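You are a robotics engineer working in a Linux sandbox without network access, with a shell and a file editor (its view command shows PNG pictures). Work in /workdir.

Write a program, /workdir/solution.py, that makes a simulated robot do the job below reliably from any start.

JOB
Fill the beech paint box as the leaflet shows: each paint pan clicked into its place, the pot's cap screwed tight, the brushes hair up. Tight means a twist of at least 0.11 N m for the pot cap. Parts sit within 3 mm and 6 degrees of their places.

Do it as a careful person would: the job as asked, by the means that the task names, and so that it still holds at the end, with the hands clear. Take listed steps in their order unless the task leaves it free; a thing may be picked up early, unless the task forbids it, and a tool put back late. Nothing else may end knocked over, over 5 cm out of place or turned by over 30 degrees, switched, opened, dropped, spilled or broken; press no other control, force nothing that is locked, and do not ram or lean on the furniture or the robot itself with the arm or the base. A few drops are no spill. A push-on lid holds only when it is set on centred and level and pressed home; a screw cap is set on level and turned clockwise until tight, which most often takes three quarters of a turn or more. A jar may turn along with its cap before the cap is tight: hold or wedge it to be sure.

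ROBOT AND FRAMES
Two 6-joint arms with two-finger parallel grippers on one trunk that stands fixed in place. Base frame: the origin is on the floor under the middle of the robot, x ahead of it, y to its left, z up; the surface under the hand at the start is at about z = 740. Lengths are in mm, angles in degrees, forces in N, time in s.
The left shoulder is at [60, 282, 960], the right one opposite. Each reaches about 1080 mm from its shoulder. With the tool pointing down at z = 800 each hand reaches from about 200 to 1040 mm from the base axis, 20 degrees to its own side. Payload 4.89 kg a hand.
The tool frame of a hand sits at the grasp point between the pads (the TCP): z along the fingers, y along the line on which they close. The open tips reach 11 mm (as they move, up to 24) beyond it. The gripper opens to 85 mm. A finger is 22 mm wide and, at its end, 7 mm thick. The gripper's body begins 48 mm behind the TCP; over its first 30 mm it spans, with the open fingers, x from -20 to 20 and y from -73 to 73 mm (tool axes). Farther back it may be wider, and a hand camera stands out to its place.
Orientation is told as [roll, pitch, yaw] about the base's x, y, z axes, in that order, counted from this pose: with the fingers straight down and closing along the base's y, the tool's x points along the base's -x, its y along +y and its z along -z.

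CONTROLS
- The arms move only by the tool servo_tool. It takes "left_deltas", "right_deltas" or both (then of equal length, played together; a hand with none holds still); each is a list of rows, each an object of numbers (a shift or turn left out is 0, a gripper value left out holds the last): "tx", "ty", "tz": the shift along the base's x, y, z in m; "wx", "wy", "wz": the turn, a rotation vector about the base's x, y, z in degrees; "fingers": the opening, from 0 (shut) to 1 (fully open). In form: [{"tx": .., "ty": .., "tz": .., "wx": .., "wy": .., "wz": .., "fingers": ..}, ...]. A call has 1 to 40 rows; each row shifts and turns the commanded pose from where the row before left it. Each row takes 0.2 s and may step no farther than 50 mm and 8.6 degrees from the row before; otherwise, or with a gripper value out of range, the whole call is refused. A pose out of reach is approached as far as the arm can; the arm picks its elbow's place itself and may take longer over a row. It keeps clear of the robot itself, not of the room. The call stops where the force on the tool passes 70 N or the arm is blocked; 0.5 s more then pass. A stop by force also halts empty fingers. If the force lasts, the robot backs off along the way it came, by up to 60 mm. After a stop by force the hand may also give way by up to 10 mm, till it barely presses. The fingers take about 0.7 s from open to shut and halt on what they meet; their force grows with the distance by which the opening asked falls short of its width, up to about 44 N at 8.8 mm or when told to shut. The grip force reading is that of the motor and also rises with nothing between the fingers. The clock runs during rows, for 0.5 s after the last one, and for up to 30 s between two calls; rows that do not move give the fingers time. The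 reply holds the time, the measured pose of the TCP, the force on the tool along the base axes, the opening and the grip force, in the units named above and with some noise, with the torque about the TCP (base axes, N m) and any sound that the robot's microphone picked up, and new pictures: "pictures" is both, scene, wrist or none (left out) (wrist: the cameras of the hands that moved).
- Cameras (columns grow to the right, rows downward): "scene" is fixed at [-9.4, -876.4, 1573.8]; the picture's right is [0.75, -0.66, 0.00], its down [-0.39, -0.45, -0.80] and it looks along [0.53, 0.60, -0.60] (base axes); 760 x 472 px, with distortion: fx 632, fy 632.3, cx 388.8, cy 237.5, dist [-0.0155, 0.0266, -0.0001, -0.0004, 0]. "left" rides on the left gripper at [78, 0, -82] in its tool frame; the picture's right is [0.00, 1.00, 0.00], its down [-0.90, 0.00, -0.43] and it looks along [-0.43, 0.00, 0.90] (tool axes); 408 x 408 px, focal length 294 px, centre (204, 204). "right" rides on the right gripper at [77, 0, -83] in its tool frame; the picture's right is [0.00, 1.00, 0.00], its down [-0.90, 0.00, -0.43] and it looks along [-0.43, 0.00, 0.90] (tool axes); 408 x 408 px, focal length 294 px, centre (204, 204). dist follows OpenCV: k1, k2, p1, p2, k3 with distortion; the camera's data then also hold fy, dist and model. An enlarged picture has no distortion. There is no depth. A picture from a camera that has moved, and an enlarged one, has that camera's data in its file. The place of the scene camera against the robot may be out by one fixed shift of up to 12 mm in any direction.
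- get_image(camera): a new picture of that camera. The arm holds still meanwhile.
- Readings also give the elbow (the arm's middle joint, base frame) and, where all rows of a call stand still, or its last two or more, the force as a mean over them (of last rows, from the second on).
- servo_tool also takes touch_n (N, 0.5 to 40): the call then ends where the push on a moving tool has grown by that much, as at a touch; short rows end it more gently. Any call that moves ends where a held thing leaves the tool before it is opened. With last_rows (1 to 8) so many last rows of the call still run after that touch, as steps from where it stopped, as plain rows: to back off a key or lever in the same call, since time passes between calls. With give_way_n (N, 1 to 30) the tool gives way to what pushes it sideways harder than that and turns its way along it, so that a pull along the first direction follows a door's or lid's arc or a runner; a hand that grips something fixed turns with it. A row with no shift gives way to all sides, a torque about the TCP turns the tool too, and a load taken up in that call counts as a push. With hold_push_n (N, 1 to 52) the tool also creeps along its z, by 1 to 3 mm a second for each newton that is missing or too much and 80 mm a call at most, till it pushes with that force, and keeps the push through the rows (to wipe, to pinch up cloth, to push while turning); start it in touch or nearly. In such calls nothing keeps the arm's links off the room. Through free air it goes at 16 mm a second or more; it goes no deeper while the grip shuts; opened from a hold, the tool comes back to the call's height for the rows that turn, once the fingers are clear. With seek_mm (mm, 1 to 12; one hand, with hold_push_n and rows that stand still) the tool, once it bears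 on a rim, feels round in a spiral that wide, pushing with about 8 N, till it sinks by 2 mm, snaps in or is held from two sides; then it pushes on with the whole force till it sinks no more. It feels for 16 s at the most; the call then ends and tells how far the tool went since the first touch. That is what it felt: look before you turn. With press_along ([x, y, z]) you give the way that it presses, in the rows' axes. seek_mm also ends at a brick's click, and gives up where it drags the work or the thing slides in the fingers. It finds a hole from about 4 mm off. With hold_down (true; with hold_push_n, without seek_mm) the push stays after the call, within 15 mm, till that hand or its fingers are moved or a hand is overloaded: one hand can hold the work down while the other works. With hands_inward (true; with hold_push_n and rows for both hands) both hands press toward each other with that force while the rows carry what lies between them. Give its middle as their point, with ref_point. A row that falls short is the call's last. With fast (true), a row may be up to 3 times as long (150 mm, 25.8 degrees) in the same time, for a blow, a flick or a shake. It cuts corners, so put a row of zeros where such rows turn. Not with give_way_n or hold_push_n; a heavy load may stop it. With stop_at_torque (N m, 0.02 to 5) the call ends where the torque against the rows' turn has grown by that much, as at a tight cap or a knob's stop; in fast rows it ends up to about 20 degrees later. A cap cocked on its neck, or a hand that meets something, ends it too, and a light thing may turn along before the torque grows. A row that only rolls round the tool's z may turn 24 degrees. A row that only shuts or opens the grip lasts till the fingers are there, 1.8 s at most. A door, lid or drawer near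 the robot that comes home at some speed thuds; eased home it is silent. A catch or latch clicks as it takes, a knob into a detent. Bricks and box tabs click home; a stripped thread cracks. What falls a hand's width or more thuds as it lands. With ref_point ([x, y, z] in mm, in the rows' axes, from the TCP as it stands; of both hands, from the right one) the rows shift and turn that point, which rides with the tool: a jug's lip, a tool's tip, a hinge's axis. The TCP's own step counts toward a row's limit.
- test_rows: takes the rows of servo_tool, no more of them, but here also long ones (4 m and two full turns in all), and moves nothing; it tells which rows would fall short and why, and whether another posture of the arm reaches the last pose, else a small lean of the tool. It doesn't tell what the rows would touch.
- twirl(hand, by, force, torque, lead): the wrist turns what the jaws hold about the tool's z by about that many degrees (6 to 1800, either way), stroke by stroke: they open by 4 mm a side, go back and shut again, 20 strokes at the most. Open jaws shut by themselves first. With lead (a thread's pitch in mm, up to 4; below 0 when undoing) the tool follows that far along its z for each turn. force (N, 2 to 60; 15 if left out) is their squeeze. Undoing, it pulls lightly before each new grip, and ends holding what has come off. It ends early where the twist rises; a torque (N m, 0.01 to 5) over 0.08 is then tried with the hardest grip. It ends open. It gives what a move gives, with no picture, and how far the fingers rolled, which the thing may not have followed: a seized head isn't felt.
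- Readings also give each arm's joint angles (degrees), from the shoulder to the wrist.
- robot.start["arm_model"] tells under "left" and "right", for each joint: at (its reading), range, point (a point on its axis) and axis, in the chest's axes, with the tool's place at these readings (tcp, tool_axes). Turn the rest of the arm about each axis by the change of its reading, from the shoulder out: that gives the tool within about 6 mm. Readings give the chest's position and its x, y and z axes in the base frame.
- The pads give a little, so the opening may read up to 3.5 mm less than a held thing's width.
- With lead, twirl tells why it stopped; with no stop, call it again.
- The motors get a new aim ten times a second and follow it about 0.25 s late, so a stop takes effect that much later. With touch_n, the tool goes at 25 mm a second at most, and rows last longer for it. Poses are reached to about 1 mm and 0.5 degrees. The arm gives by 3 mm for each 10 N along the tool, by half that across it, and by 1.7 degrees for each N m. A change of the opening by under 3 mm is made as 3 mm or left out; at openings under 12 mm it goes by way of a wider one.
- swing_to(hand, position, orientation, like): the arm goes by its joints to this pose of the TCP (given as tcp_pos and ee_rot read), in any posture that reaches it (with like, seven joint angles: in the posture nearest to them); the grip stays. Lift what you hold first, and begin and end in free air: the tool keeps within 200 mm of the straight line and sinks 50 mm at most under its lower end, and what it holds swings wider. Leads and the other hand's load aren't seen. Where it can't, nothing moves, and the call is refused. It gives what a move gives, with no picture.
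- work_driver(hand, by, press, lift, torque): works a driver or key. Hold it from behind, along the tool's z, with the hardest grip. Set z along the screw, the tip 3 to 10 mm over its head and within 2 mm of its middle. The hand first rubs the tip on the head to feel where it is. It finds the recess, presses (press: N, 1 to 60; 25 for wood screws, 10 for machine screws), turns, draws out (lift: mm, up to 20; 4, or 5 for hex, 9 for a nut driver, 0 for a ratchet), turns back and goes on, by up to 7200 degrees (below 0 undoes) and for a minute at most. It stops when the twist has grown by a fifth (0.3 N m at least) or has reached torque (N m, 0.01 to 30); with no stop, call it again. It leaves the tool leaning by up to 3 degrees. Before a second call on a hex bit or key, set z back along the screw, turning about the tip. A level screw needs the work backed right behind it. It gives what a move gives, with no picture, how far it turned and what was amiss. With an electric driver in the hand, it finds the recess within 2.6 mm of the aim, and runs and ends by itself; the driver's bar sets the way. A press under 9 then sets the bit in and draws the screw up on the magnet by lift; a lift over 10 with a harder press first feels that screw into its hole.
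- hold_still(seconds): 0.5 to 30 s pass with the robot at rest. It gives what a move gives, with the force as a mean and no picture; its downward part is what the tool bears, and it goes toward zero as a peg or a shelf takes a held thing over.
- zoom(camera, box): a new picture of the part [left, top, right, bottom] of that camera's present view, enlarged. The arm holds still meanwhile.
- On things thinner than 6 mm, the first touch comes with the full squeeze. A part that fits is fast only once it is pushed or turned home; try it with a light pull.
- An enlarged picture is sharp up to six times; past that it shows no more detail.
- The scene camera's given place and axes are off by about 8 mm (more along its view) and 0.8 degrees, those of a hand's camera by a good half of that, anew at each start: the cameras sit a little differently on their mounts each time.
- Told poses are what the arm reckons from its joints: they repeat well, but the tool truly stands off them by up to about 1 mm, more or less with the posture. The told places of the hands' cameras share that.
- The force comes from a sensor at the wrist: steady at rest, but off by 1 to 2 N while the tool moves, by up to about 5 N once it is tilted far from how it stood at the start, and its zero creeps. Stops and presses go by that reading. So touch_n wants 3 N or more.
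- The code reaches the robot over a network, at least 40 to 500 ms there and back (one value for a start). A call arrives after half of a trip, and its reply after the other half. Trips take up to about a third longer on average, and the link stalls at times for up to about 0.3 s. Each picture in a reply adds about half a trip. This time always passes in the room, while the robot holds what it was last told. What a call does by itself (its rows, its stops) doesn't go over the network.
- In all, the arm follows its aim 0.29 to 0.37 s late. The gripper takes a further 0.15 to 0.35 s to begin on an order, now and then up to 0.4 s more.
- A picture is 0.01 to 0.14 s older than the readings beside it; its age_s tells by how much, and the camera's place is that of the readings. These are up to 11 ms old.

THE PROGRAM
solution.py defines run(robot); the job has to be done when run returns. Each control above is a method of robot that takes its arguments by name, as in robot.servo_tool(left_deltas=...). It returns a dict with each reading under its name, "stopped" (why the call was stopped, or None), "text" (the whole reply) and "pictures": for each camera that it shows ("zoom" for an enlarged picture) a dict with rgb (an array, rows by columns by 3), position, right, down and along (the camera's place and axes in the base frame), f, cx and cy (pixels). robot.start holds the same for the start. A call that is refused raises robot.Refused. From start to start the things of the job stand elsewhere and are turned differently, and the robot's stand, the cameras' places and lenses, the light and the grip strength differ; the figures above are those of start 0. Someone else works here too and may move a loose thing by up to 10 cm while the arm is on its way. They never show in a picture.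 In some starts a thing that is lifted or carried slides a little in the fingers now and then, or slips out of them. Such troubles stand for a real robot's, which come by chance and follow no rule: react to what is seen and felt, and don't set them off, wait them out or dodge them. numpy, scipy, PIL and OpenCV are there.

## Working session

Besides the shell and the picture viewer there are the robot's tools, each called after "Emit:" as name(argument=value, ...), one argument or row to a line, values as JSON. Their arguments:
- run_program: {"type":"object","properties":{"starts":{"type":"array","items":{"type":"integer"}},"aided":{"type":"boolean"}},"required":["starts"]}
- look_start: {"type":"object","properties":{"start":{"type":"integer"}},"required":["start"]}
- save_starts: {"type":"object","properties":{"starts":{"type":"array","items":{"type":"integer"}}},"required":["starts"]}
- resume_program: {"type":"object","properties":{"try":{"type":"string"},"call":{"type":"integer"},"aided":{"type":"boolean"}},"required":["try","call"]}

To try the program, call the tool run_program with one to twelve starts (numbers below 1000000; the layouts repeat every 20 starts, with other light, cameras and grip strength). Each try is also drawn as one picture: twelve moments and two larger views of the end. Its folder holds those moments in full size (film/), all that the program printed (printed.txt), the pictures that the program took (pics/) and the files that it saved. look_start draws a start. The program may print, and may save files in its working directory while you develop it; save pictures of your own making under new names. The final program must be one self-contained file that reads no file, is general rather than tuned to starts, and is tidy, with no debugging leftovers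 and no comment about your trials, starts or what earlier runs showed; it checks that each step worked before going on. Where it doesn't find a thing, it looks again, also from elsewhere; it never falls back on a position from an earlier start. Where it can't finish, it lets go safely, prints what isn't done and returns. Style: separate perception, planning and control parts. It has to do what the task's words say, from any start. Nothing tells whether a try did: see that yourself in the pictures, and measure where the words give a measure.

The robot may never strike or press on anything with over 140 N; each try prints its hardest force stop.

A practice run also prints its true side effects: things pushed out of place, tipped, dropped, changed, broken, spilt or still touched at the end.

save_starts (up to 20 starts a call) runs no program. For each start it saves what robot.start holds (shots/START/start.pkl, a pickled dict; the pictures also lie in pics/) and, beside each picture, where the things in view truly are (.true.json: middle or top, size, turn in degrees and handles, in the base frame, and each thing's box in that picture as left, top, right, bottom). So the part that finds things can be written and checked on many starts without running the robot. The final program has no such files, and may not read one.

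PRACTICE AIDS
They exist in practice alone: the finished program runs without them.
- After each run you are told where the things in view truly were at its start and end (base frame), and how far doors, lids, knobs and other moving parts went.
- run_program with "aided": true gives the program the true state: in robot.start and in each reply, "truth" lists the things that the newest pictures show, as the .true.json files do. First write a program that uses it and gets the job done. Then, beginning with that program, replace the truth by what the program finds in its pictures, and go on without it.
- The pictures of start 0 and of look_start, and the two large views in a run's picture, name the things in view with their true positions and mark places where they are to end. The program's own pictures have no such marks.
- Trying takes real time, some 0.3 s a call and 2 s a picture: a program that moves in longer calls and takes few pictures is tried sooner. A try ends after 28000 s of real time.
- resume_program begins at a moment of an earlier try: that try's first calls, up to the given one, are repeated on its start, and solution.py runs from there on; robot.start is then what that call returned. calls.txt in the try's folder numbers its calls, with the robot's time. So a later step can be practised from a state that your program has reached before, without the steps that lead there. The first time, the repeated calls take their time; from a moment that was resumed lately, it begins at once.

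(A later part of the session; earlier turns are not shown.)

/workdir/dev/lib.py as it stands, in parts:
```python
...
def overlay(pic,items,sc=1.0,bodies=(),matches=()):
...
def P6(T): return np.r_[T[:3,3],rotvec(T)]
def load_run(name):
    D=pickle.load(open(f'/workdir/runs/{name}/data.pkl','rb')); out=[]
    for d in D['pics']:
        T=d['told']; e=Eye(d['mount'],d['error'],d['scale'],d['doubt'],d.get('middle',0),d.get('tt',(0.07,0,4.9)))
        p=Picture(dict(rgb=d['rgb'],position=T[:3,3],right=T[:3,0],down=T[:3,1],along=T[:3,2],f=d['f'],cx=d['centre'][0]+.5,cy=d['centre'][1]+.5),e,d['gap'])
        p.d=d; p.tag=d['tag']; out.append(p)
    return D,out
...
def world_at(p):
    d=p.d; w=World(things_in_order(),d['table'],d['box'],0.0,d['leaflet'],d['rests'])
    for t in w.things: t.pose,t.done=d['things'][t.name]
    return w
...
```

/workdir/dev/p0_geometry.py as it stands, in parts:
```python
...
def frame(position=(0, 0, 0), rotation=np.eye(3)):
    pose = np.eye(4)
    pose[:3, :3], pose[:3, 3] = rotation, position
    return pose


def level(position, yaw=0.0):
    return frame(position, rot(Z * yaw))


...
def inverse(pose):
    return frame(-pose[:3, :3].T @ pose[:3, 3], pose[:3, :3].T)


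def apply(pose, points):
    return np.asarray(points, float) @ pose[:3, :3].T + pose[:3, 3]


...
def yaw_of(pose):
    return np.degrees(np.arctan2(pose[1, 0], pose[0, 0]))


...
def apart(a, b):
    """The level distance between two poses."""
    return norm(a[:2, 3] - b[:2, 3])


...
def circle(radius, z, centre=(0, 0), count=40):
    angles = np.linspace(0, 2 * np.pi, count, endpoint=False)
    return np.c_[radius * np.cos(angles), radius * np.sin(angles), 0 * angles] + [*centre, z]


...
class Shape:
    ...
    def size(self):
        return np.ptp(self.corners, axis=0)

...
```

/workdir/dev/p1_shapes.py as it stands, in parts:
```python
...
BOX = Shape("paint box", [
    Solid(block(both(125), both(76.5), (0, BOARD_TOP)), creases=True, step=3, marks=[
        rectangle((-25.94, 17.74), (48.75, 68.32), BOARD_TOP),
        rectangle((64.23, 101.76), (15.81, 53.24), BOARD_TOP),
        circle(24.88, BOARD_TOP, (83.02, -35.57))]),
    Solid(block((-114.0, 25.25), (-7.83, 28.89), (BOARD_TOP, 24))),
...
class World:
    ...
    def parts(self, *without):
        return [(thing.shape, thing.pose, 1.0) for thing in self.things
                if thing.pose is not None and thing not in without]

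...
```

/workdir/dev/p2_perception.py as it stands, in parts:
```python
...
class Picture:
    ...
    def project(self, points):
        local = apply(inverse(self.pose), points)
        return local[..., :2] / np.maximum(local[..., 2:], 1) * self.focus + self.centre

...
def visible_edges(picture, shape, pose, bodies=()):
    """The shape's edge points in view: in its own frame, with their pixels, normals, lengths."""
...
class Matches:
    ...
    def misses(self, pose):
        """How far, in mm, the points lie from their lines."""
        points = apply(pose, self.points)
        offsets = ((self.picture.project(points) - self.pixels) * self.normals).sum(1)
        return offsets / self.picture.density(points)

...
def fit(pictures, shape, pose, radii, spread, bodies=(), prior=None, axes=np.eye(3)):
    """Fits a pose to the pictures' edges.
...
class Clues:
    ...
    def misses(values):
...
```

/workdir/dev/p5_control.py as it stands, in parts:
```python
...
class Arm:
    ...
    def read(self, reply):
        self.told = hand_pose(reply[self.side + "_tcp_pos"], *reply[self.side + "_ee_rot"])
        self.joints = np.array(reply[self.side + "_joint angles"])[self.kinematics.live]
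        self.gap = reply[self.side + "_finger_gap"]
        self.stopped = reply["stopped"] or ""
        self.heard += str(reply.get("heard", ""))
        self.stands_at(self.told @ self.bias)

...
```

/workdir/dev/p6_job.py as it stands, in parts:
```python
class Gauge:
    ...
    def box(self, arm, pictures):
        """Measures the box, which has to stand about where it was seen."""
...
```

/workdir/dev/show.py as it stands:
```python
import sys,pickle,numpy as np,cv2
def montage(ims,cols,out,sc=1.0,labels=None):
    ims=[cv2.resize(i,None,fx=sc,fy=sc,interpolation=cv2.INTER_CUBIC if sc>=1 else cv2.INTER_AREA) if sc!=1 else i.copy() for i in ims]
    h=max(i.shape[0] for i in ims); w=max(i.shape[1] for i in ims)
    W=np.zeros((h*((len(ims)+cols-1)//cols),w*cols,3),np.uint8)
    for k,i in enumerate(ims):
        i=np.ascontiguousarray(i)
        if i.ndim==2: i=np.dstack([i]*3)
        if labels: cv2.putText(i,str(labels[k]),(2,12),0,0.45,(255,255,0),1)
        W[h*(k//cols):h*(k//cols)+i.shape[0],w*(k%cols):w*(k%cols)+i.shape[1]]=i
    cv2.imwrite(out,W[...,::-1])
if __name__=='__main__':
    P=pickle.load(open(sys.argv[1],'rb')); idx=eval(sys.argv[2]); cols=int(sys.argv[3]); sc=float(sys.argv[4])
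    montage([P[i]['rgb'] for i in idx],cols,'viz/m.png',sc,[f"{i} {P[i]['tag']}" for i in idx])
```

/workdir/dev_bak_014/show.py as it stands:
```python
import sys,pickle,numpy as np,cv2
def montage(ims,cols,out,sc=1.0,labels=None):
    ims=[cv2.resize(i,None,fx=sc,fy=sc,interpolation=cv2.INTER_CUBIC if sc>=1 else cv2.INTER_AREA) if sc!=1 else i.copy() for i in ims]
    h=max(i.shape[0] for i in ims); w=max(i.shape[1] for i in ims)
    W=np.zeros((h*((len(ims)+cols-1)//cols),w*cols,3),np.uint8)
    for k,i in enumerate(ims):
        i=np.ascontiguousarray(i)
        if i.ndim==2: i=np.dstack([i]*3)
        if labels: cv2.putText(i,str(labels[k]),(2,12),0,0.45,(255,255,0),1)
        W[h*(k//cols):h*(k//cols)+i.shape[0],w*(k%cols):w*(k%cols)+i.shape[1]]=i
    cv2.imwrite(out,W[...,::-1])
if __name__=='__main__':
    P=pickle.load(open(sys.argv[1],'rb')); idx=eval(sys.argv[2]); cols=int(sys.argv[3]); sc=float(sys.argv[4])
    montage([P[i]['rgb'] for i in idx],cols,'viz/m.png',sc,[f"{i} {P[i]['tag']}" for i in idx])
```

Emit:
run_program(
  starts=[0,3],
  aided=true,
)

```text
start 0: the program ran to its end; ended at 1085 s after 602 calls; force stops 0; side effects: none; picture: runs/015_start0/film.png
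truly, at the start (base frame, mm): beech paint box middle [682.0, 7.0, 763.0], turned 101.0 degrees; red paintbrush middle [752.0, -280.0, 756.0], turned -176.0 degrees; green paintbrush middle [801.0, -273.0, 756.0], turned 8.0 degrees; mixing dish middle [656.0, -218.0, 748.0], turned -136.0 degrees; square water pot middle [884.0, -345.0, 762.0], turned 105.0 degrees; block eraser middle [572.0, -172.0, 748.0], turned 151.0 degrees; yellow paint pan middle [846.0, 403.0, 745.0], turned 40.0 degrees; orange paint pan middle [778.0, 237.0, 745.0], turned 154.0 degrees; red paint pan middle [849.0, 102.0, 745.0], turned 100.0 degrees; pink paint pan middle [561.0, 240.0, 745.0], turned 120.0 degrees; purple paint pan middle [717.0, 228.0, 745.0], turned -91.0 degrees; blue paint pan middle [778.0, 305.0, 745.0], turned -109.0 degrees; teal paint pan middle [563.0, 421.0, 745.0], turned -152.0 degrees; green paint pan middle [922.0, 288.0, 745.0], turned 117.0 degrees; beige paint pan middle [639.0, 231.0, 745.0], turned 33.0 degrees; brown paint pan middle [816.0, -19.0, 745.0], turned -4.0 degrees
truly, at the end (base frame, mm): beech paint box middle [683.0, 6.0, 763.0], turned 101.0 degrees; mixing dish middle [701.0, 95.0, 763.0], turned -116.0 degrees; square water pot middle [633.0, 81.0, 770.0], turned 101.0 degrees; block eraser middle [626.0, -9.0, 763.0], turned 101.0 degrees; yellow paint pan middle [692.0, -95.0, 766.0], turned -79.0 degrees; orange paint pan middle [688.0, -73.0, 766.0], turned 101.0 degrees; red paint pan middle [683.0, -50.0, 766.0], turned 101.0 degrees; pink paint pan middle [679.0, -28.0, 766.0], turned 101.0 degrees; purple paint pan middle [674.0, -6.0, 766.0], turned -79.0 degrees; blue paint pan middle [670.0, 16.0, 766.0], turned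 -79.0 degrees; teal paint pan middle [746.0, -84.0, 766.0], turned 102.0 degrees; green paint pan middle [742.0, -62.0, 766.0], turned 101.0 degrees; beige paint pan middle [737.0, -39.0, 766.0], turned 101.0 degrees; brown paint pan middle [733.0, -17.0, 766.0], turned -78.0 degrees; grey paint pan middle [728.0, 5.0, 766.0], turned -79.0 degrees; black paint pan middle [724.0, 27.0, 766.0], turned -79.0 degrees
The yellow pan: it slipped out of the fingers.
The orange pan: it slipped out of the fingers.
The pot: it slid in the fingers.
The paint box is filled.
cpu 76.256784678 clock 1084.5 pics 261

start 3: the program ran to its end; ended at 804 s after 567 calls; force stops 0; side effects: none; picture: runs/015_start3/film.png
truly, at the start (base frame, mm): beech paint box middle [587.0, 30.0, 763.0], turned -90.0 degrees; red paintbrush middle [554.0, -182.0, 756.0], turned 173.0 degrees; green paintbrush middle [603.0, -185.0, 756.0], turned -2.0 degrees; mixing dish middle [669.0, -236.0, 748.0], turned -160.0 degrees; square water pot middle [372.0, -1.0, 762.0], turned -134.0 degrees; block eraser middle [470.0, -181.0, 748.0], turned 107.0 degrees; yellow paint pan middle [595.0, 217.0, 745.0], turned -110.0 degrees; orange paint pan middle [519.0, 508.0, 745.0], turned -167.0 degrees; red paint pan middle [471.0, 145.0, 745.0], turned 48.0 degrees; pink paint pan middle [400.0, 282.0, 745.0], turned -154.0 degrees; purple paint pan middle [609.0, 442.0, 745.0], turned -51.0 degrees; blue paint pan middle [555.0, 433.0, 745.0], turned 136.0 degrees; teal paint pan middle [658.0, 358.0, 745.0], turned -148.0 degrees; green paint pan middle [690.0, 128.0, 745.0], turned -172.0 degrees; beige paint pan middle [646.0, 218.0, 745.0], turned 3.0 degrees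; brown paint pan middle [779.0, 361.0, 745.0], turned -132.0 degrees
truly, at the end (base frame, mm): beech paint box middle [589.0, 34.0, 763.0], turned -90.0 degrees; red paintbrush middle [650.0, 137.0, 829.0], turned -32.0 degrees; green paintbrush middle [650.0, 95.0, 828.0], turned 0.0 degrees; mixing dish middle [553.0, -49.0, 763.0], turned -137.0 degrees; square water pot middle [622.0, -50.0, 770.0], turned 180.0 degrees; block eraser middle [648.0, 38.0, 763.0], turned 90.0 degrees; yellow paint pan middle [600.0, 135.0, 766.0], turned -90.0 degrees; orange paint pan middle [600.0, 113.0, 766.0], turned 89.0 degrees; red paint pan middle [600.0, 90.0, 766.0], turned 89.0 degrees; pink paint pan middle [600.0, 67.0, 766.0], turned -91.0 degrees; purple paint pan middle [599.0, 44.0, 766.0], turned -91.0 degrees; blue paint pan middle [599.0, 22.0, 766.0], turned 90.0 degrees; teal paint pan middle [545.0, 136.0, 766.0], turned -91.0 degrees; green paint pan middle [545.0, 113.0, 766.0], turned -90.0 degrees; beige paint pan middle [545.0, 90.0, 766.0], turned -91.0 degrees; brown paint pan middle [545.0, 68.0, 766.0], turned -90.0 degrees
The yellow pan: the box is not where it was.
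The yellow pan: the box is not where it was.
The red brush: it does not sit in its place.
The green brush: it does not sit in its place.
The paint box is filled.
cpu 44.635044573 clock 803.9 pics 250
```

View /workdir/runs/015_start3/film.png

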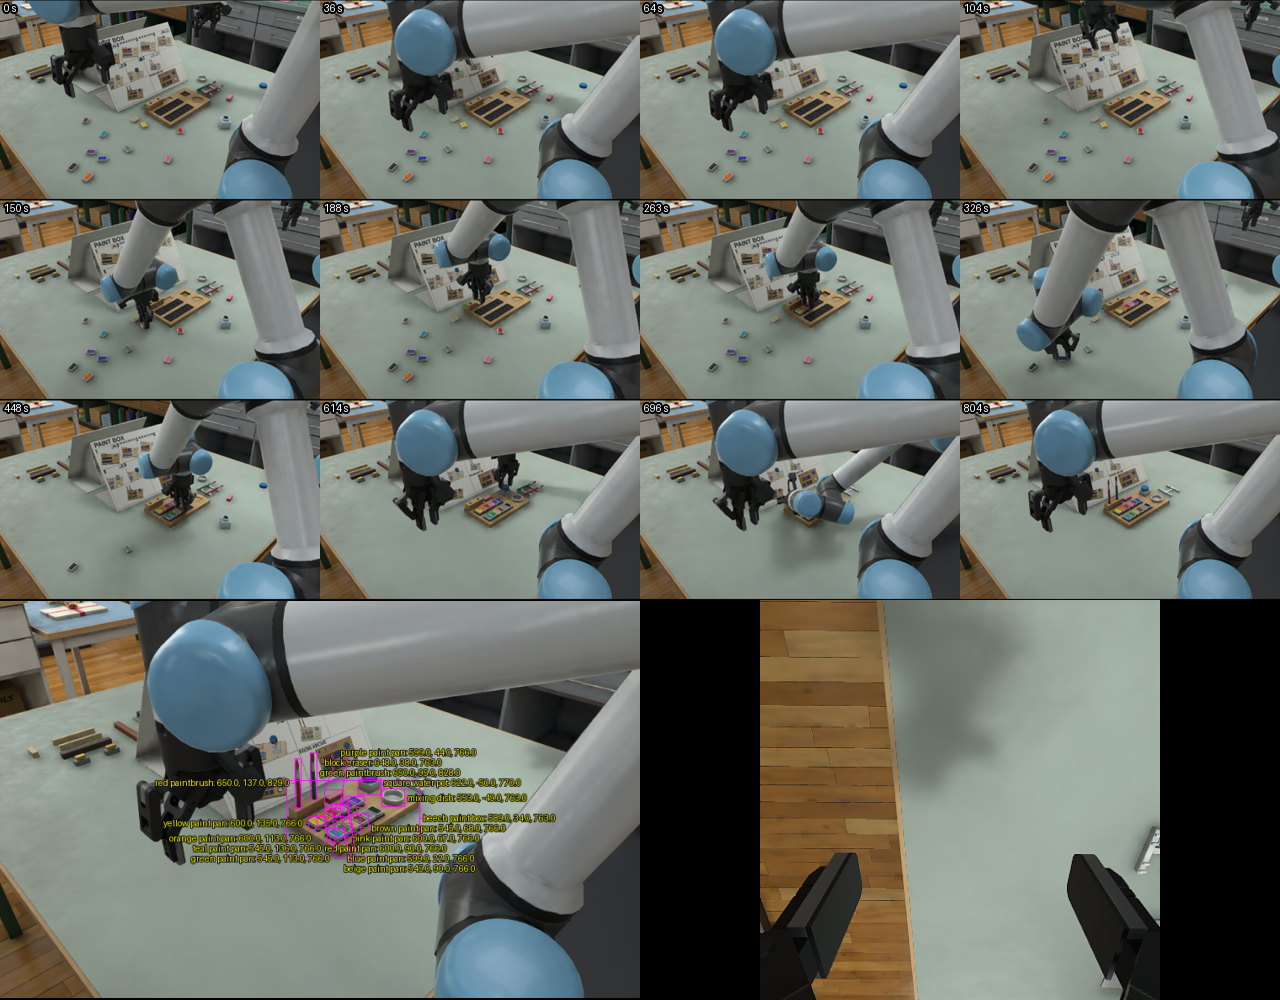

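```bash
cd /workdir; grep -v "judge\|colour\|stock" runs/015_start3/log.txt | cut -c1-170 | sed -n 1,62p;  awk '/checkpoint .* red brush/{f=1} f' runs/015_start3/log.txt | grep -v "judge\|colour" | cut -c1-170
```

```text
[30s p8] find_box 0.63 [588.  30. 740.  -0.  -0. -90.]
[30s p8] find_leaflet 0.7 [736.  30. 740.   0.   0.  -4.]
[36s p11] view_box 0.83 [ 1.61 -2.02  0.07  0.26  0.04 -0.45]
[40s p14] view_box 0.93 [ 0.87 -2.73 -0.42  0.31  0.21 -0.25]
[43s p17] view_box 0.86 [-0.92 -2.5  -0.59  0.3   0.05 -0.4 ]
[46s p20] view_box 0.86 [-0.61 -1.25  0.13  0.08 -0.22 -0.35]
[51s p23] view_box 0.89 [ 1.43 -0.38 -0.03 -0.26  0.16 -0.27]
[51s p23] calibrated right 0.4 [586.54  29.5  739.34   0.09  -0.07 -90.07] [-2.68  0.16  0.55  0.04  0.26 -0.29]
[60s p24] touched 739.4185294538644 [586.54  29.49 739.39   0.09  -0.07 -90.07] [-2.67  0.17  0.5   0.04  0.26 -0.29] middle -0.5210521641601272
[69s p27] view_box 0.67 [ 1.62 -4.64  4.38 -0.11  0.09 -0.17]
[73s p30] view_box 0.72 [ 2.17  2.44  5.63 -0.07 -0.21 -0.22]
[76s p33] view_box 0.77 [ 5.59  0.48  4.   -0.25 -0.03 -0.19]
[80s p36] view_box 0.75 [-2.48  1.74  5.92  0.04 -0.15 -0.29]
[85s p39] view_box 0.76 [-4.18 -3.1   3.86  0.21  0.03 -0.15]
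[85s p39] calibrated left 0.8 [586.88  29.46 739.67  -0.01  -0.12 -90.09] [-1.06 -3.92  5.04 -0.01  0.14 -0.22]
[93s p40] touched 739.0363992956193 [586.99  29.4  739.2   -0.01  -0.12 -90.09] [-0.98 -3.91  5.52 -0.01  0.14 -0.21] middle -0.9821811659247681
[93s p40] find_leaflet 0.7 [732.   26.  739.3   0.    0.   -2.5]
[128s p67] locate red brush evidence 294 [ 554.06 -183.13  756.46] up [ 1.    0.05 -0.01]
[137s p70] locate green brush evidence 245 [ 602.59 -185.12  756.19] up [ 0.99 -0.16 -0.01]
[137s p70] checkpoint 112 yellow pan
[137s p70] plan yellow pan left True [  0.    0.   28.4 180.   -0.    0. ] 30 [597.65 130.8  765.07]
[146s p71] lying yellow pan 0.85 [-0.31 -0.12  0.42 -0.01  0.03 -0.02]
[152s p71] gripped [592.6, 215.0, 767.9] [0.0, 0.1, -109.9] F [0.6, -0.5, 0.4] M [0.06, 0.09, -0.02] gap 30.0 33.5 |  
[152s p72] grip 0.67 190 [-0.18  0.    0.   -0.    0.   -0.  ] [  0.99  -0.98  28.44 180.     0.     0.22]
[155s p73] load 0.73 0.02 [-0.02 -0.    0.   -0.   -0.   -0.  ]
[155s p74] box 0.74 1341 [ 0.69 -0.48  0.26  0.12  0.11  0.  ]
[157s p75] load 0.66 0.03 [-0.03 -0.    0.   -0.    0.   -0.  ]
[157s p76] box 0.54 1058 [ 0.24 -0.45 -0.2  -0.17 -0.   -0.23]
[157s p76] TROUBLE yellow pan the box is not where it was
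[165s p76] set down [440.3, 359.3, 768.0] [0.1, 0.3, -109.7] F [0.3, -0.7, 0.9] M [0.05, 0.05, 0.0] gap 30.0 33.6 | stopped in row 15 (left hand): the force on the tool c
[171s p79] view_box 0.81 [-0.31  0.19 -0.33  0.06 -0.09  0.08]
[171s p79] plan yellow pan left True [  0.    0.   28.4 180.   -0.    0. ] 30 [597.25 130.4  765.3 ]
[174s p80] lying yellow pan 0.84 [ 0.67 -0.49  0.35 -0.01  0.04 -0.04]
[180s p80] gripped [440.5, 361.4, 767.7] [0.3, -0.1, -110.3] F [0.5, -0.5, 0.4] M [0.06, 0.05, -0.01] gap 30.0 33.4 |  
[180s p81] grip 0.73 190 [-0.45  0.   -0.    0.   -0.01 -0.  ] [  -0.98   -0.98   28.17 -180.     -0.     -0.08]
[184s p82] load 0.79 0.07 [-0.07  0.    0.   -0.    0.01  0.  ]
[184s p83] box 0.68 1325 [ 0.19 -0.26 -0.09  0.13  0.09 -0.05]
[186s p84] load 0.7 0.09 [-0.09  0.    0.   -0.    0.01  0.  ]
[186s p85] box 0.54 1025 [ 0.11 -0.38  0.21 -0.09 -0.06 -0.28]
[186s p85] TROUBLE yellow pan the box is not where it was
[194s p85] set down [441.1, 360.3, 767.7] [-0.1, -0.3, -110.1] F [0.8, -1.0, 1.1] M [0.11, 0.04, -0.02] gap 30.0 34.1 | stopped in row 15 (left hand): the force on the to
[199s p88] view_box 0.82 [-0.4   0.35 -0.13  0.08 -0.13  0.03]
[199s p88] plan yellow pan left True [  0.    0.   28.4 180.   -0.    0. ] 30 [597.38 130.61 765.3 ]
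[202s p89] lying yellow pan 0.84 [ 0.65 -0.18  0.36 -0.    0.02 -0.01]
[208s p89] gripped [439.7, 359.8, 767.7] [0.3, -0.3, -110.4] F [0.3, -0.7, -0.1] M [0.05, 0.04, -0.03] gap 30.0 34.0 |  
[208s p90] grip 0.74 190 [ 0.04 -0.    0.    0.    0.    0.  ] [   0.25   -0.98   27.72 -180.      0.      0.22]
[212s p91] load 0.86 0.01 [ 0.01 -0.    0.    0.    0.    0.  ]
[212s p92] box 0.76 1341 [ 0.31  0.05 -0.28  0.21  0.09 -0.03]
[214s p93] load 0.67 0.05 [-0.05 -0.    0.    0.    0.    0.  ]
[214s p94] box 0.58 1011 [ 0.32 -0.68  0.42 -0.15 -0.05 -0.26]
[214s p94] miss [ 0.41 -0.04  6.52 -0.03  0.01  0.44]
[216s p94] touch at 1.3 [597.0, 130.5, 789.7] [0.1, -0.1, -89.9] F [0.0, -0.8, 0.9] M [0.05, -0.03, -0.02] gap 30.0 33.7 | stopped in row 4 (left hand): the force on the 
[218s p94] press 0.1 [596.9, 130.4, 788.5] [0.2, -0.2, -89.9] F [-0.2, -0.1, -0.6] M [-0.04, -0.1, -0.05] gap 30.0 33.5 | stopped in row 7 (left hand): the force on the t
[220s p95] seated 0.95 182 [ 0.21  0.05  0.1  -0.    0.52  0.23] [0.26 0.09 0.57]
[220s p95] checkpoint 175 orange pan
[220s p95] plan orange pan left True [  0.    0.   28.4   0.  180.    0. ] 30 [597.09 107.11 765.49]
[224s p96] lying orange pan 0.82 [-0.14 -0.34  0.57  0.01 -0.11 -0.12]
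[230s p96] gripped [519.9, 507.2, 769.0] [-0.2, -0.5, 12.8] F [-0.2, -0.8, 0.6] M [0.11, -0.04, -0.02] gap 30.0 33.5 |  
[230s p97] grip 0.77 190 [-0.45  0.    0.    0.   -0.   -0.  ] [   0.63   -0.98   28.79    0.   -179.7     0.  ]
[235s p98] load 0.79 0.03 [ 0.03  0.   -0.    0.    0.01 -0.  ]
[235s p99] box 0.81 1519 [-0.37  0.5  -0.36  0.09  0.05  0.21]
[237s p100] load 0.81 0.02 [-0.02  0.    0.    0.   -0.   -0.  ]
[658s p215] checkpoint 495 red brush
[658s p215] plan red brush right True [  17.2     0.     60.76   -0.   -117.     -0.  ] 9 [647.19 133.75 828.12]
[663s p216] lying red brush 0.68 [ 0.31 -0.19  0.54  0.01 -0.07 -0.  ]
[668s p216] gripped [554.5, -177.7, 774.6] [-0.5, -27.3, 85.7] F [0.1, 0.2, 1.4] M [-0.09, 0.02, -0.01] gap 8.4 33.9 |  
[668s p217] grip 0.5 174 [ 0.01 -0.    1.14 -0.   -0.01 -0.  ] [-44.86  -0.52  42.69  -0.   117.17   0.  ]
[673s p218] load 0.59 0.2 [-0.   0.   0.2 -0.   0.  -0. ]
[673s p219] box 0.92 649 [-0.65 -0.81 -0.09 -0.12 -0.07 -0.17]
[675s p220] load 0.64 0.11 [ 0.02  0.    0.11  0.   -0.02 -0.  ]
[675s p221] box 0.93 657 [-0.35 -0.29  0.23  0.04 -0.01 -0.05]
[675s p221] miss [-0.35 -0.38 26.18 -0.23  0.29  0.  ]
[677s p221] touch at 22.7 [631.7, 143.8, 844.7] [-0.5, 63.0, 149.7] F [0.8, -1.3, 0.0] M [0.1, -0.09, 0.16] gap 8.4 33.7 | stopped in row 3 (right hand): the force on the
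[696s p221] sought 1.7 [633.5, 145.0, 823.5] [0.1, 63.4, 151.1] F [-2.3, -0.7, 6.6] M [-0.04, -0.22, 0.14] gap 8.4 33.6 |  
[699s p222] seated 0.81 182 [ 1.42 -1.71 -0.01  0.01 -2.93 -0.32] [ 2.58 -0.1   2.93]
[699s p222] TROUBLE red brush it does not sit in its place
[701s p225] view_box 0.83 [-0.63  2.3   0.03  0.05  0.03 -0.25]
[701s p225] find red brush [649.31 135.02 827.8 ] 20
[714s p228] locate red brush evidence 84 [649.67 134.96 829.16] up [-0. -0.  1.]
[714s p228] checkpoint 524 green brush
[714s p228] plan green brush right True [  17.2     0.     60.76   -0.   -117.     -0.  ] 9 [648.83  92.02 826.4 ]
[723s p229] lying green brush 0.65 [-0.05 -0.21  0.92 -0.11  0.04 -0.  ]
[728s p229] gripped [602.2, -181.9, 772.8] [-0.6, -27.0, 85.4] F [0.8, 0.0, 2.0] M [-0.08, 0.09, 0.05] gap 8.4 33.7 |  
[728s p230] grip 0.32 174 [ 0.01  0.    0.52 -0.   -0.01 -0.  ] [-46.46  -0.52  42.07  -0.   117.05   0.  ]
[734s p231] load 0.4 0.01 [ 0.02  0.   -0.01 -0.   -0.02 -0.  ]
[734s p232] box 0.88 296 [-0.14 -0.77  0.13 -0.06  0.   -0.01]
[736s p233] load 0.4 0.02 [ 0.01  0.   -0.02  0.   -0.01 -0.  ]
[736s p234] box 0.89 312 [ 0.29  0.15  0.26  0.03  0.01 -0.01]
[736s p234] miss [-0.5  -0.11 26.79  0.25  0.25 -0.  ]
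[738s p234] touch at 20.9 [632.1, 95.7, 844.1] [0.6, 63.1, 169.6] F [0.9, -1.3, 0.4] M [0.09, -0.01, 0.19] gap 8.4 33.7 | stopped in row 4 (right hand): the force on the 
[757s p234] sought 1.3 [633.3, 97.7, 824.5] [0.3, 63.1, 169.3] F [-3.4, -1.2, 9.7] M [0.02, 0.32, 0.04] gap 8.4 34.1 |  
[760s p235] seated 0.71 183 [ 2.66 -2.42 -0.    0.29 -3.29 -0.09] [ 2.92 -0.11  3.3 ]
[760s p235] TROUBLE green brush it does not sit in its place
[763s p238] view_box 0.79 [-1.65  0.96 -0.18  0.11  0.08  0.15]
[763s p238] find green brush [649.07  93.64 826.4 ] 20
[777s p241] locate green brush evidence 66 [649.76  94.76 827.87] up [0.01 0.01 1.  ]
[777s p241] checkpoint 554 inspect
[786s p244] view_box 0.7 [-0.19  0.42  0.04  0.11 -0.1  -0.08]
[790s p247] view_box 0.82 [ 0.14  0.65 -0.28  0.24  0.19 -0.01]
[795s p250] view_box 0.63 [ 0.34 -0.01 -0.19  0.28  0.09  0.05]
[795s p250] at_home yellow pan 67 [0.1  0.29 1.83]
[795s p250] at_home orange pan 117 [0.16 0.09 2.34]
[795s p250] at_home red pan 105 [0.26 0.06 2.7 ]
[795s p250] at_home pink pan 339 [0.22 0.18 1.74]
[795s p250] at_home purple pan 293 [0.22 0.28 0.93]
[795s p250] at_home blue pan 312 [0.32 0.13 0.71]
[795s p250] at_home teal pan 46 [ 0.27 -0.11  1.88]
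[795s p250] at_home green pan 15 [0.16 0.22 2.02]
[795s p250] at_home beige pan 142 [0.33 0.01 2.22]
[795s p250] at_home brown pan 163 [0.36 0.06 2.13]
[795s p250] at_home grey pan 310 [0.33 0.12 1.35]
[795s p250] at_home black pan 177 [0.3  0.17 0.86]
[795s p250] at_home eraser 112 [ 0.88 -0.9   0.2 ]
[795s p250] at_home dish 480 [0.63 0.01 0.57]
[795s p250] at_home pot 23 [ 0.73 -1.01  0.58]
[795s p250] at_home cap 350 [ 1.05 -0.4   1.22]
[795s p250] at_home red brush 54 [0.59 1.08 0.41]
[795s p250] at_home green brush 110 [1.43 0.89 1.19]
```

```bash
cd /workdir && cat > dev/t28.py <<'EOF'
exec(open('/workdir/dev/lib.py').read())
D,P=load_run('015_start3')
for i in (216,219,220,221,233,234):
    t=P[i].d['truth']; print(i,P[i].d['thing'],[ (x['name'],x.get('centre'),x.get('yaw'),{k:v for k,v in x.items() if k not in('name','centre','yaw','box')}) for x in t if 'brush' in x['name'] or 'beech' in x['name']][:3])
ims=[]
for i in (74,75,76):
    p=P[i]; w=world_at(P[i+1]); ims.append(overlay(p,[(BOX,w.box)],600/p.size[0],w.parts()))
cv2.imwrite('/workdir/viz/m.png',np.hstack(ims)[...,::-1])
EOF
python3 dev/t28.py | cut -c1-900
```

```text
216 red brush [('beech paint box', [587.0, 32.0, 763.0], -90.0, {'size': [250.0, 153.0, 46.0], 'tilt': 0, 'foot_top_z': [740.0, 786.0]}), ('red paintbrush', [554.0, -182.0, 756.0], 173.0, {'size': [9.0, 9.0, 131.0], 'tilt': 90, 'foot_top_z': [751.0, 762.0]}), ('green paintbrush', [603.0, -185.0, 756.0], -2.0, {'size': [9.0, 9.0, 128.0], 'tilt': 90, 'foot_top_z': [751.0, 762.0]})]
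219 red brush [('beech paint box', [587.0, 32.0, 763.0], -90.0, {'size': [250.0, 153.0, 46.0], 'tilt': 0, 'foot_top_z': [740.0, 786.0]}), ('red paintbrush', [648.0, 134.0, 853.0], -39.0, {'size': [9.0, 9.0, 131.0], 'tilt': 0, 'foot_top_z': [788.0, 919.0]}), ('green paintbrush', [603.0, -185.0, 756.0], -2.0, {'size': [9.0, 9.0, 128.0], 'tilt': 90, 'foot_top_z': [751.0, 762.0]})]
220 red brush [('beech paint box', [587.0, 32.0, 763.0], -90.0, {'size': [250.0, 153.0, 46.0], 'tilt': 0, 'foot_top_z': [740.0, 786.0]}), ('red paintbrush', [648.0, 134.0, 853.0], -39.0, {'size': [9.0, 9.0, 131.0], 'tilt': 0, 'foot_top_z': [788.0, 919.0]}), ('green paintbrush', [603.0, -185.0, 756.0], -2.0, {'size': [9.0, 9.0, 128.0], 'tilt': 90, 'foot_top_z': [751.0, 762.0]})]
221 None [('beech paint box', [588.0, 33.0, 763.0], -91.0, {'size': [250.0, 153.0, 46.0], 'tilt': 0, 'foot_top_z': [740.0, 786.0]}), ('red paintbrush', [649.0, 136.0, 829.0], -32.0, {'size': [9.0, 9.0, 131.0], 'tilt': 0, 'foot_top_z': [764.0, 895.0]}), ('green paintbrush', [603.0, -185.0, 756.0], -2.0, {'size': [9.0, 9.0, 128.0], 'tilt': 90, 'foot_top_z': [751.0, 762.0]})]
233 green brush [('beech paint box', [588.0, 33.0, 763.0], -91.0, {'size': [250.0, 153.0, 46.0], 'tilt': 0, 'foot_top_z': [740.0, 786.0]}), ('red paintbrush', [649.0, 136.0, 829.0], -32.0, {'size': [9.0, 9.0, 131.0], 'tilt': 0, 'foot_top_z': [764.0, 895.0]}), ('green paintbrush', [649.0, 92.0, 853.0], -3.0, {'size': [9.0, 9.0, 128.0], 'tilt': 0, 'foot_top_z': [789.0, 917.0]})]
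234 None [('beech paint box', [589.0, 34.0, 763.0], -90.0, {'size': [250.0, 153.0, 46.0], 'tilt': 0, 'foot_top_z': [740.0, 786.0]}), ('red paintbrush', [650.0, 137.0, 829.0], -32.0, {'size': [9.0, 9.0, 131.0], 'tilt': 0, 'foot_top_z': [764.0, 895.0]}), ('green paintbrush', [650.0, 95.0, 828.0], 0.0, {'size': [9.0, 9.0, 128.0], 'tilt': 1, 'foot_top_z': [764.0, 892.0]})]
```

View /workdir/viz/m.png

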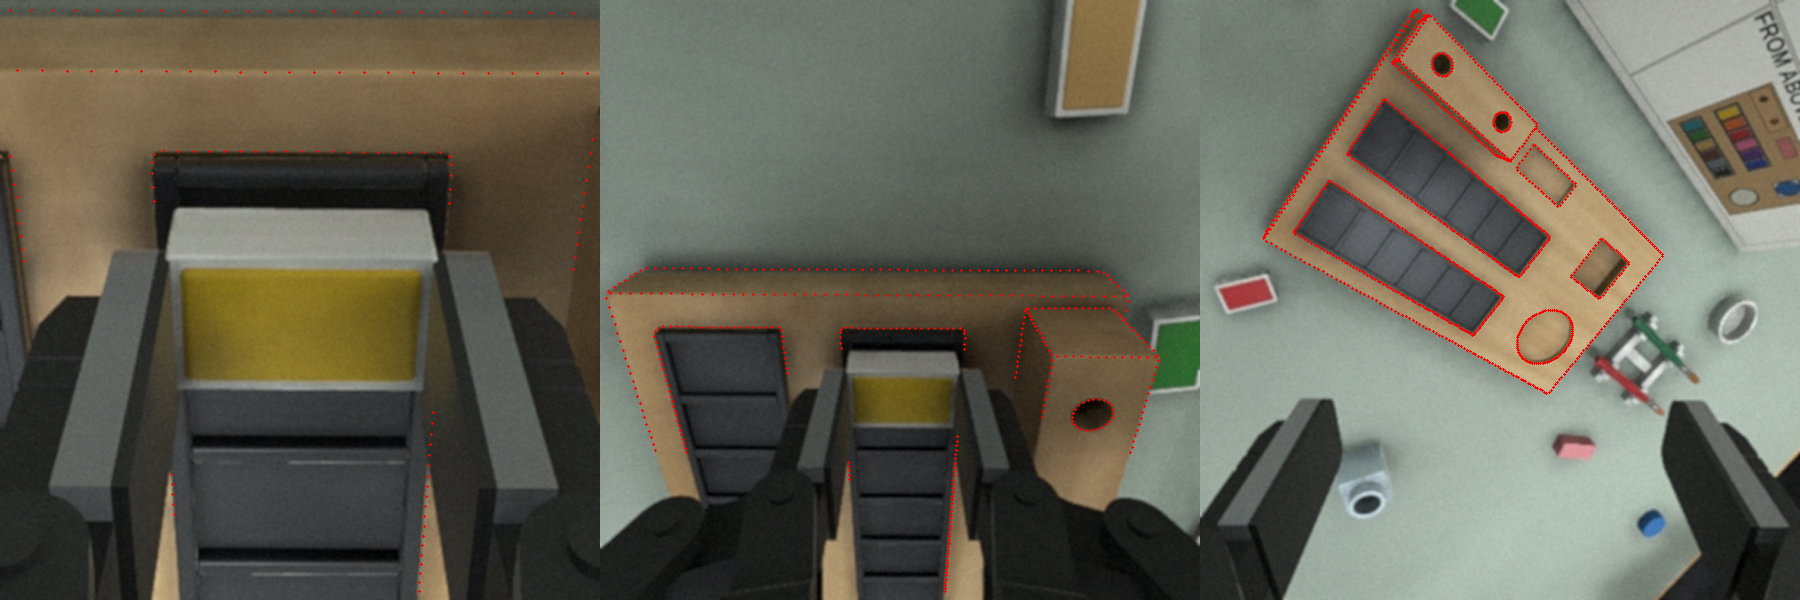

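```bash
cd /workdir && cat > dev/t29.py <<'EOF'
exec(open('/workdir/dev/lib.py').read())
D,P=load_run(sys.argv[1]); i=int(sys.argv[2])
pics=[P[i+1],P[i]]; w=world_at(P[i+1])
r=fit(pics,BOX,w.box,(2,1,.5),(10,10,.8,.15,.15,4),w.parts(),level((*w.box[:2,3],w.table),yaw_of(w.box)))
print(r.support,P6(inverse(w.box)@r.pose),P[i].eye.scale)
ims=[]
for m in r.matches:
    p=m.picture; sc=800/p.size[0]; im=cv2.resize(np.clip(p.rgb*1.3,0,255).astype(np.uint8),None,fx=sc,fy=sc,interpolation=cv2.INTER_CUBIC)
    mi=m.misses(r.pose); L=visible_edges(p,BOX,r.pose,[p.hand,*w.parts()])[3]
    print(p.size,m.length,m.weights.sum(),m.weights@(abs(mi)<.3),m.weights@(abs(mi)<.5))
    for u,ww,e in zip(((p.project(apply(r.pose,m.points))+.5)*sc-.5).round().astype(int),m.weights,mi):
        cv2.circle(im,tuple(map(int,u)),2,(0,0,255) if ww<.5 else (0,255,0) if abs(e)<.3 else (255,0,0),-1)
    ims.append(im)
cv2.imwrite('/workdir/viz/m.png',np.hstack(ims)[...,::-1])
EOF
python3 dev/t29.py 015_start3 74; grep -h "\] box " runs/015_start3/log.txt | awk '{printf "%s ",$4}'; echo; grep -h "\] box " runs/015_start0/log.txt | awk '{printf "%s ",$4}'
```

```text
0.5423015599980239 [ 0.25 -0.46 -0.2  -0.17 -0.01 -0.24] 1.0001558964216921
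[408 408] 784.5479812890372 693.8538965556681 426.19153925811736 504.45149078071756
[408 408] 273.03950197791227 190.08941179491703 152.7628183519135 190.08941179491703
0.74 0.54 0.68 0.54 0.76 0.58 0.81 0.68 0.77 0.78 0.82 0.83 0.85 0.87 0.85 0.84 0.88 0.87 0.88 0.92 0.89 0.86 0.87 0.83 0.72 0.82 0.86 0.93 0.86 0.91 0.87 0.89 0.76 0.84 0.83 0.93 0.92 0.77 0.81 0.78 0.82 0.72 0.92 0.93 0.88 0.89 
0.94 0.91 0.9 0.85 0.94 0.92 0.94 0.94 0.94 0.96 0.93 0.98 0.96 0.94 0.94 0.93 0.94 0.94 0.96 0.95 0.97 0.95 0.94 0.95 0.95 0.96 0.96 0.96 0.96 0.95 0.84 0.86 0.82 0.77 0.74 0.76 0.73 0.88 0.76 0.87 0.8 0.74 0.69 
```

View /workdir/viz/m.png

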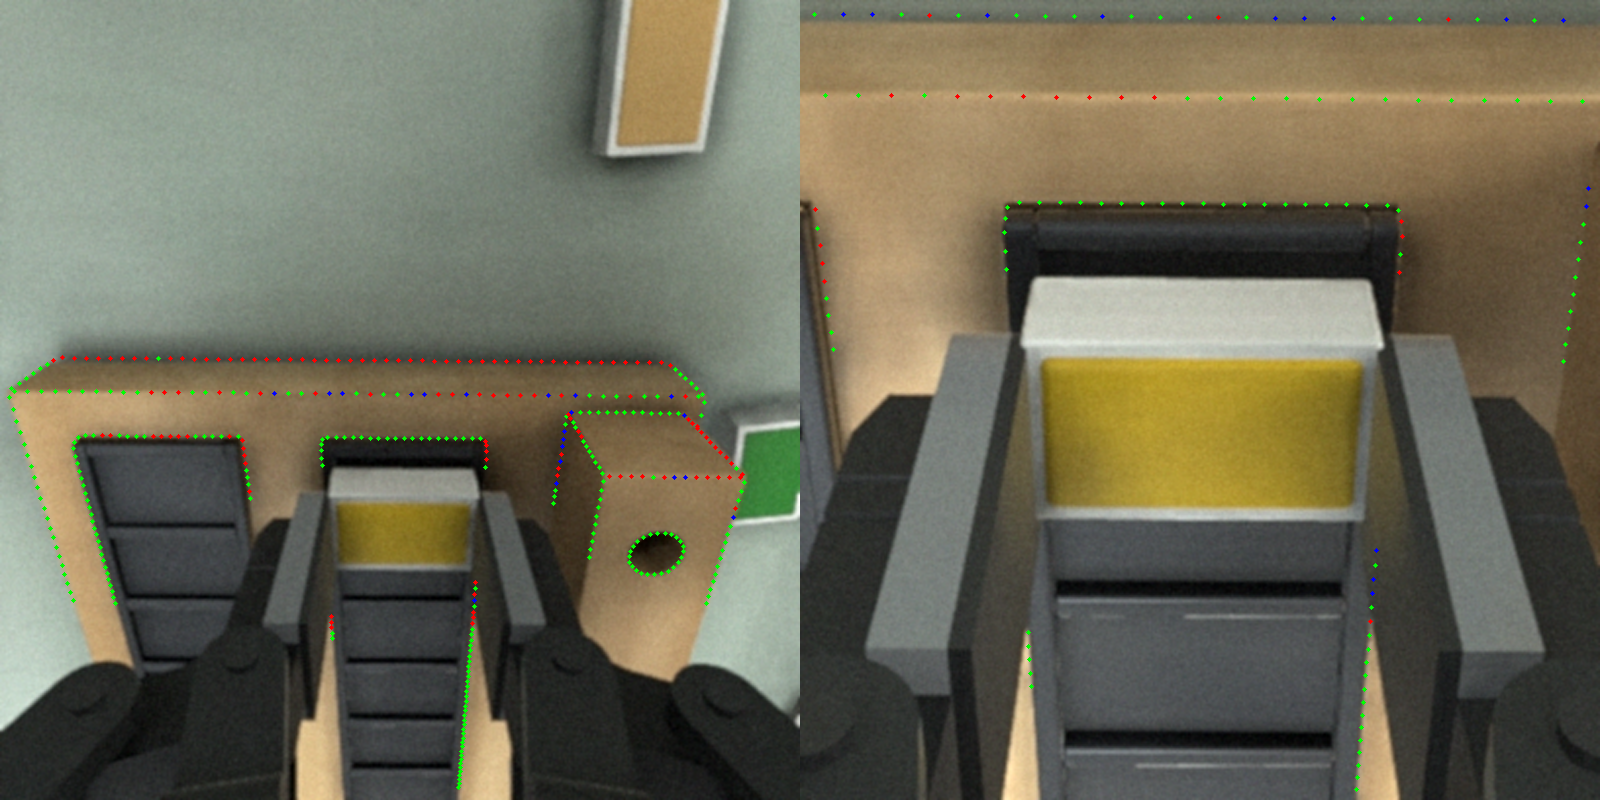

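```bash
cd /workdir && cat > dev/t30.py <<'EOF'
exec(open('/workdir/dev/lib.py').read())
rng=np.random.default_rng(0)
def sup(r,tol): return sum(m.weights@(abs(m.misses(r.pose))<tol) for m in r.matches)/(r.length+10)
for run in sys.argv[1:]:
    D,P=load_run(run); T=[];F=[]
    for i in range(1,len(P)-1):
        if P[i].d['thing'] and P[i].d['width'] is None and P[i-1].d['thing']:
            pics=[P[i],P[i-1]]; w=world_at(P[i])
            def f(b): return fit(pics,BOX,b,(2,1,.5),(10,10,.8,.15,.15,4),w.parts(),level((*b[:2,3],w.table),yaw_of(b)))
            r=f(w.box); T.append([sup(r,t) for t in (.3,.5,.8)])
            for k in range(3):
                a=rng.uniform(0,6.3) if k==2 else k*np.pi/2; d=rng.uniform(3,30)
                q=f(w.box@frame((d*np.cos(a),d*np.sin(a),0)))
                if apart(q.pose,r.pose)>1: F.append([sup(q,t) for t in (.3,.5,.8)])
    print(run,'true',len(T),np.percentile(T,[0,10,50],axis=0).T.round(2).tolist()); print('  false',len(F),np.percentile(F,[50,90,100],axis=0).T.round(2).tolist())
EOF
python3 dev/t30.py 015_start3 015_start0 014_start1 014_start2
```

```text
015_start3 true 46 [[0.54, 0.7, 0.84], [0.65, 0.83, 0.92], [0.78, 0.9, 0.95]]
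  false 138 [[0.28, 0.61, 0.91], [0.35, 0.68, 0.93], [0.41, 0.7, 0.94]]
015_start0 true 43 [[0.71, 0.76, 0.94], [0.87, 0.89, 0.96], [0.92, 0.95, 0.97]]
  false 129 [[0.25, 0.66, 0.92], [0.3, 0.7, 0.93], [0.35, 0.71, 0.94]]
014_start1 true 50 [[0.67, 0.79, 0.91], [0.73, 0.88, 0.97], [0.78, 0.94, 0.98]]
  false 150 [[0.27, 0.63, 0.91], [0.32, 0.66, 0.93], [0.36, 0.67, 0.95]]
014_start2 true 53 [[0.63, 0.68, 0.82], [0.73, 0.78, 0.94], [0.77, 0.86, 0.97]]
  false 159 [[0.29, 0.61, 0.93], [0.34, 0.64, 0.94], [0.4, 0.66, 0.94]]
```

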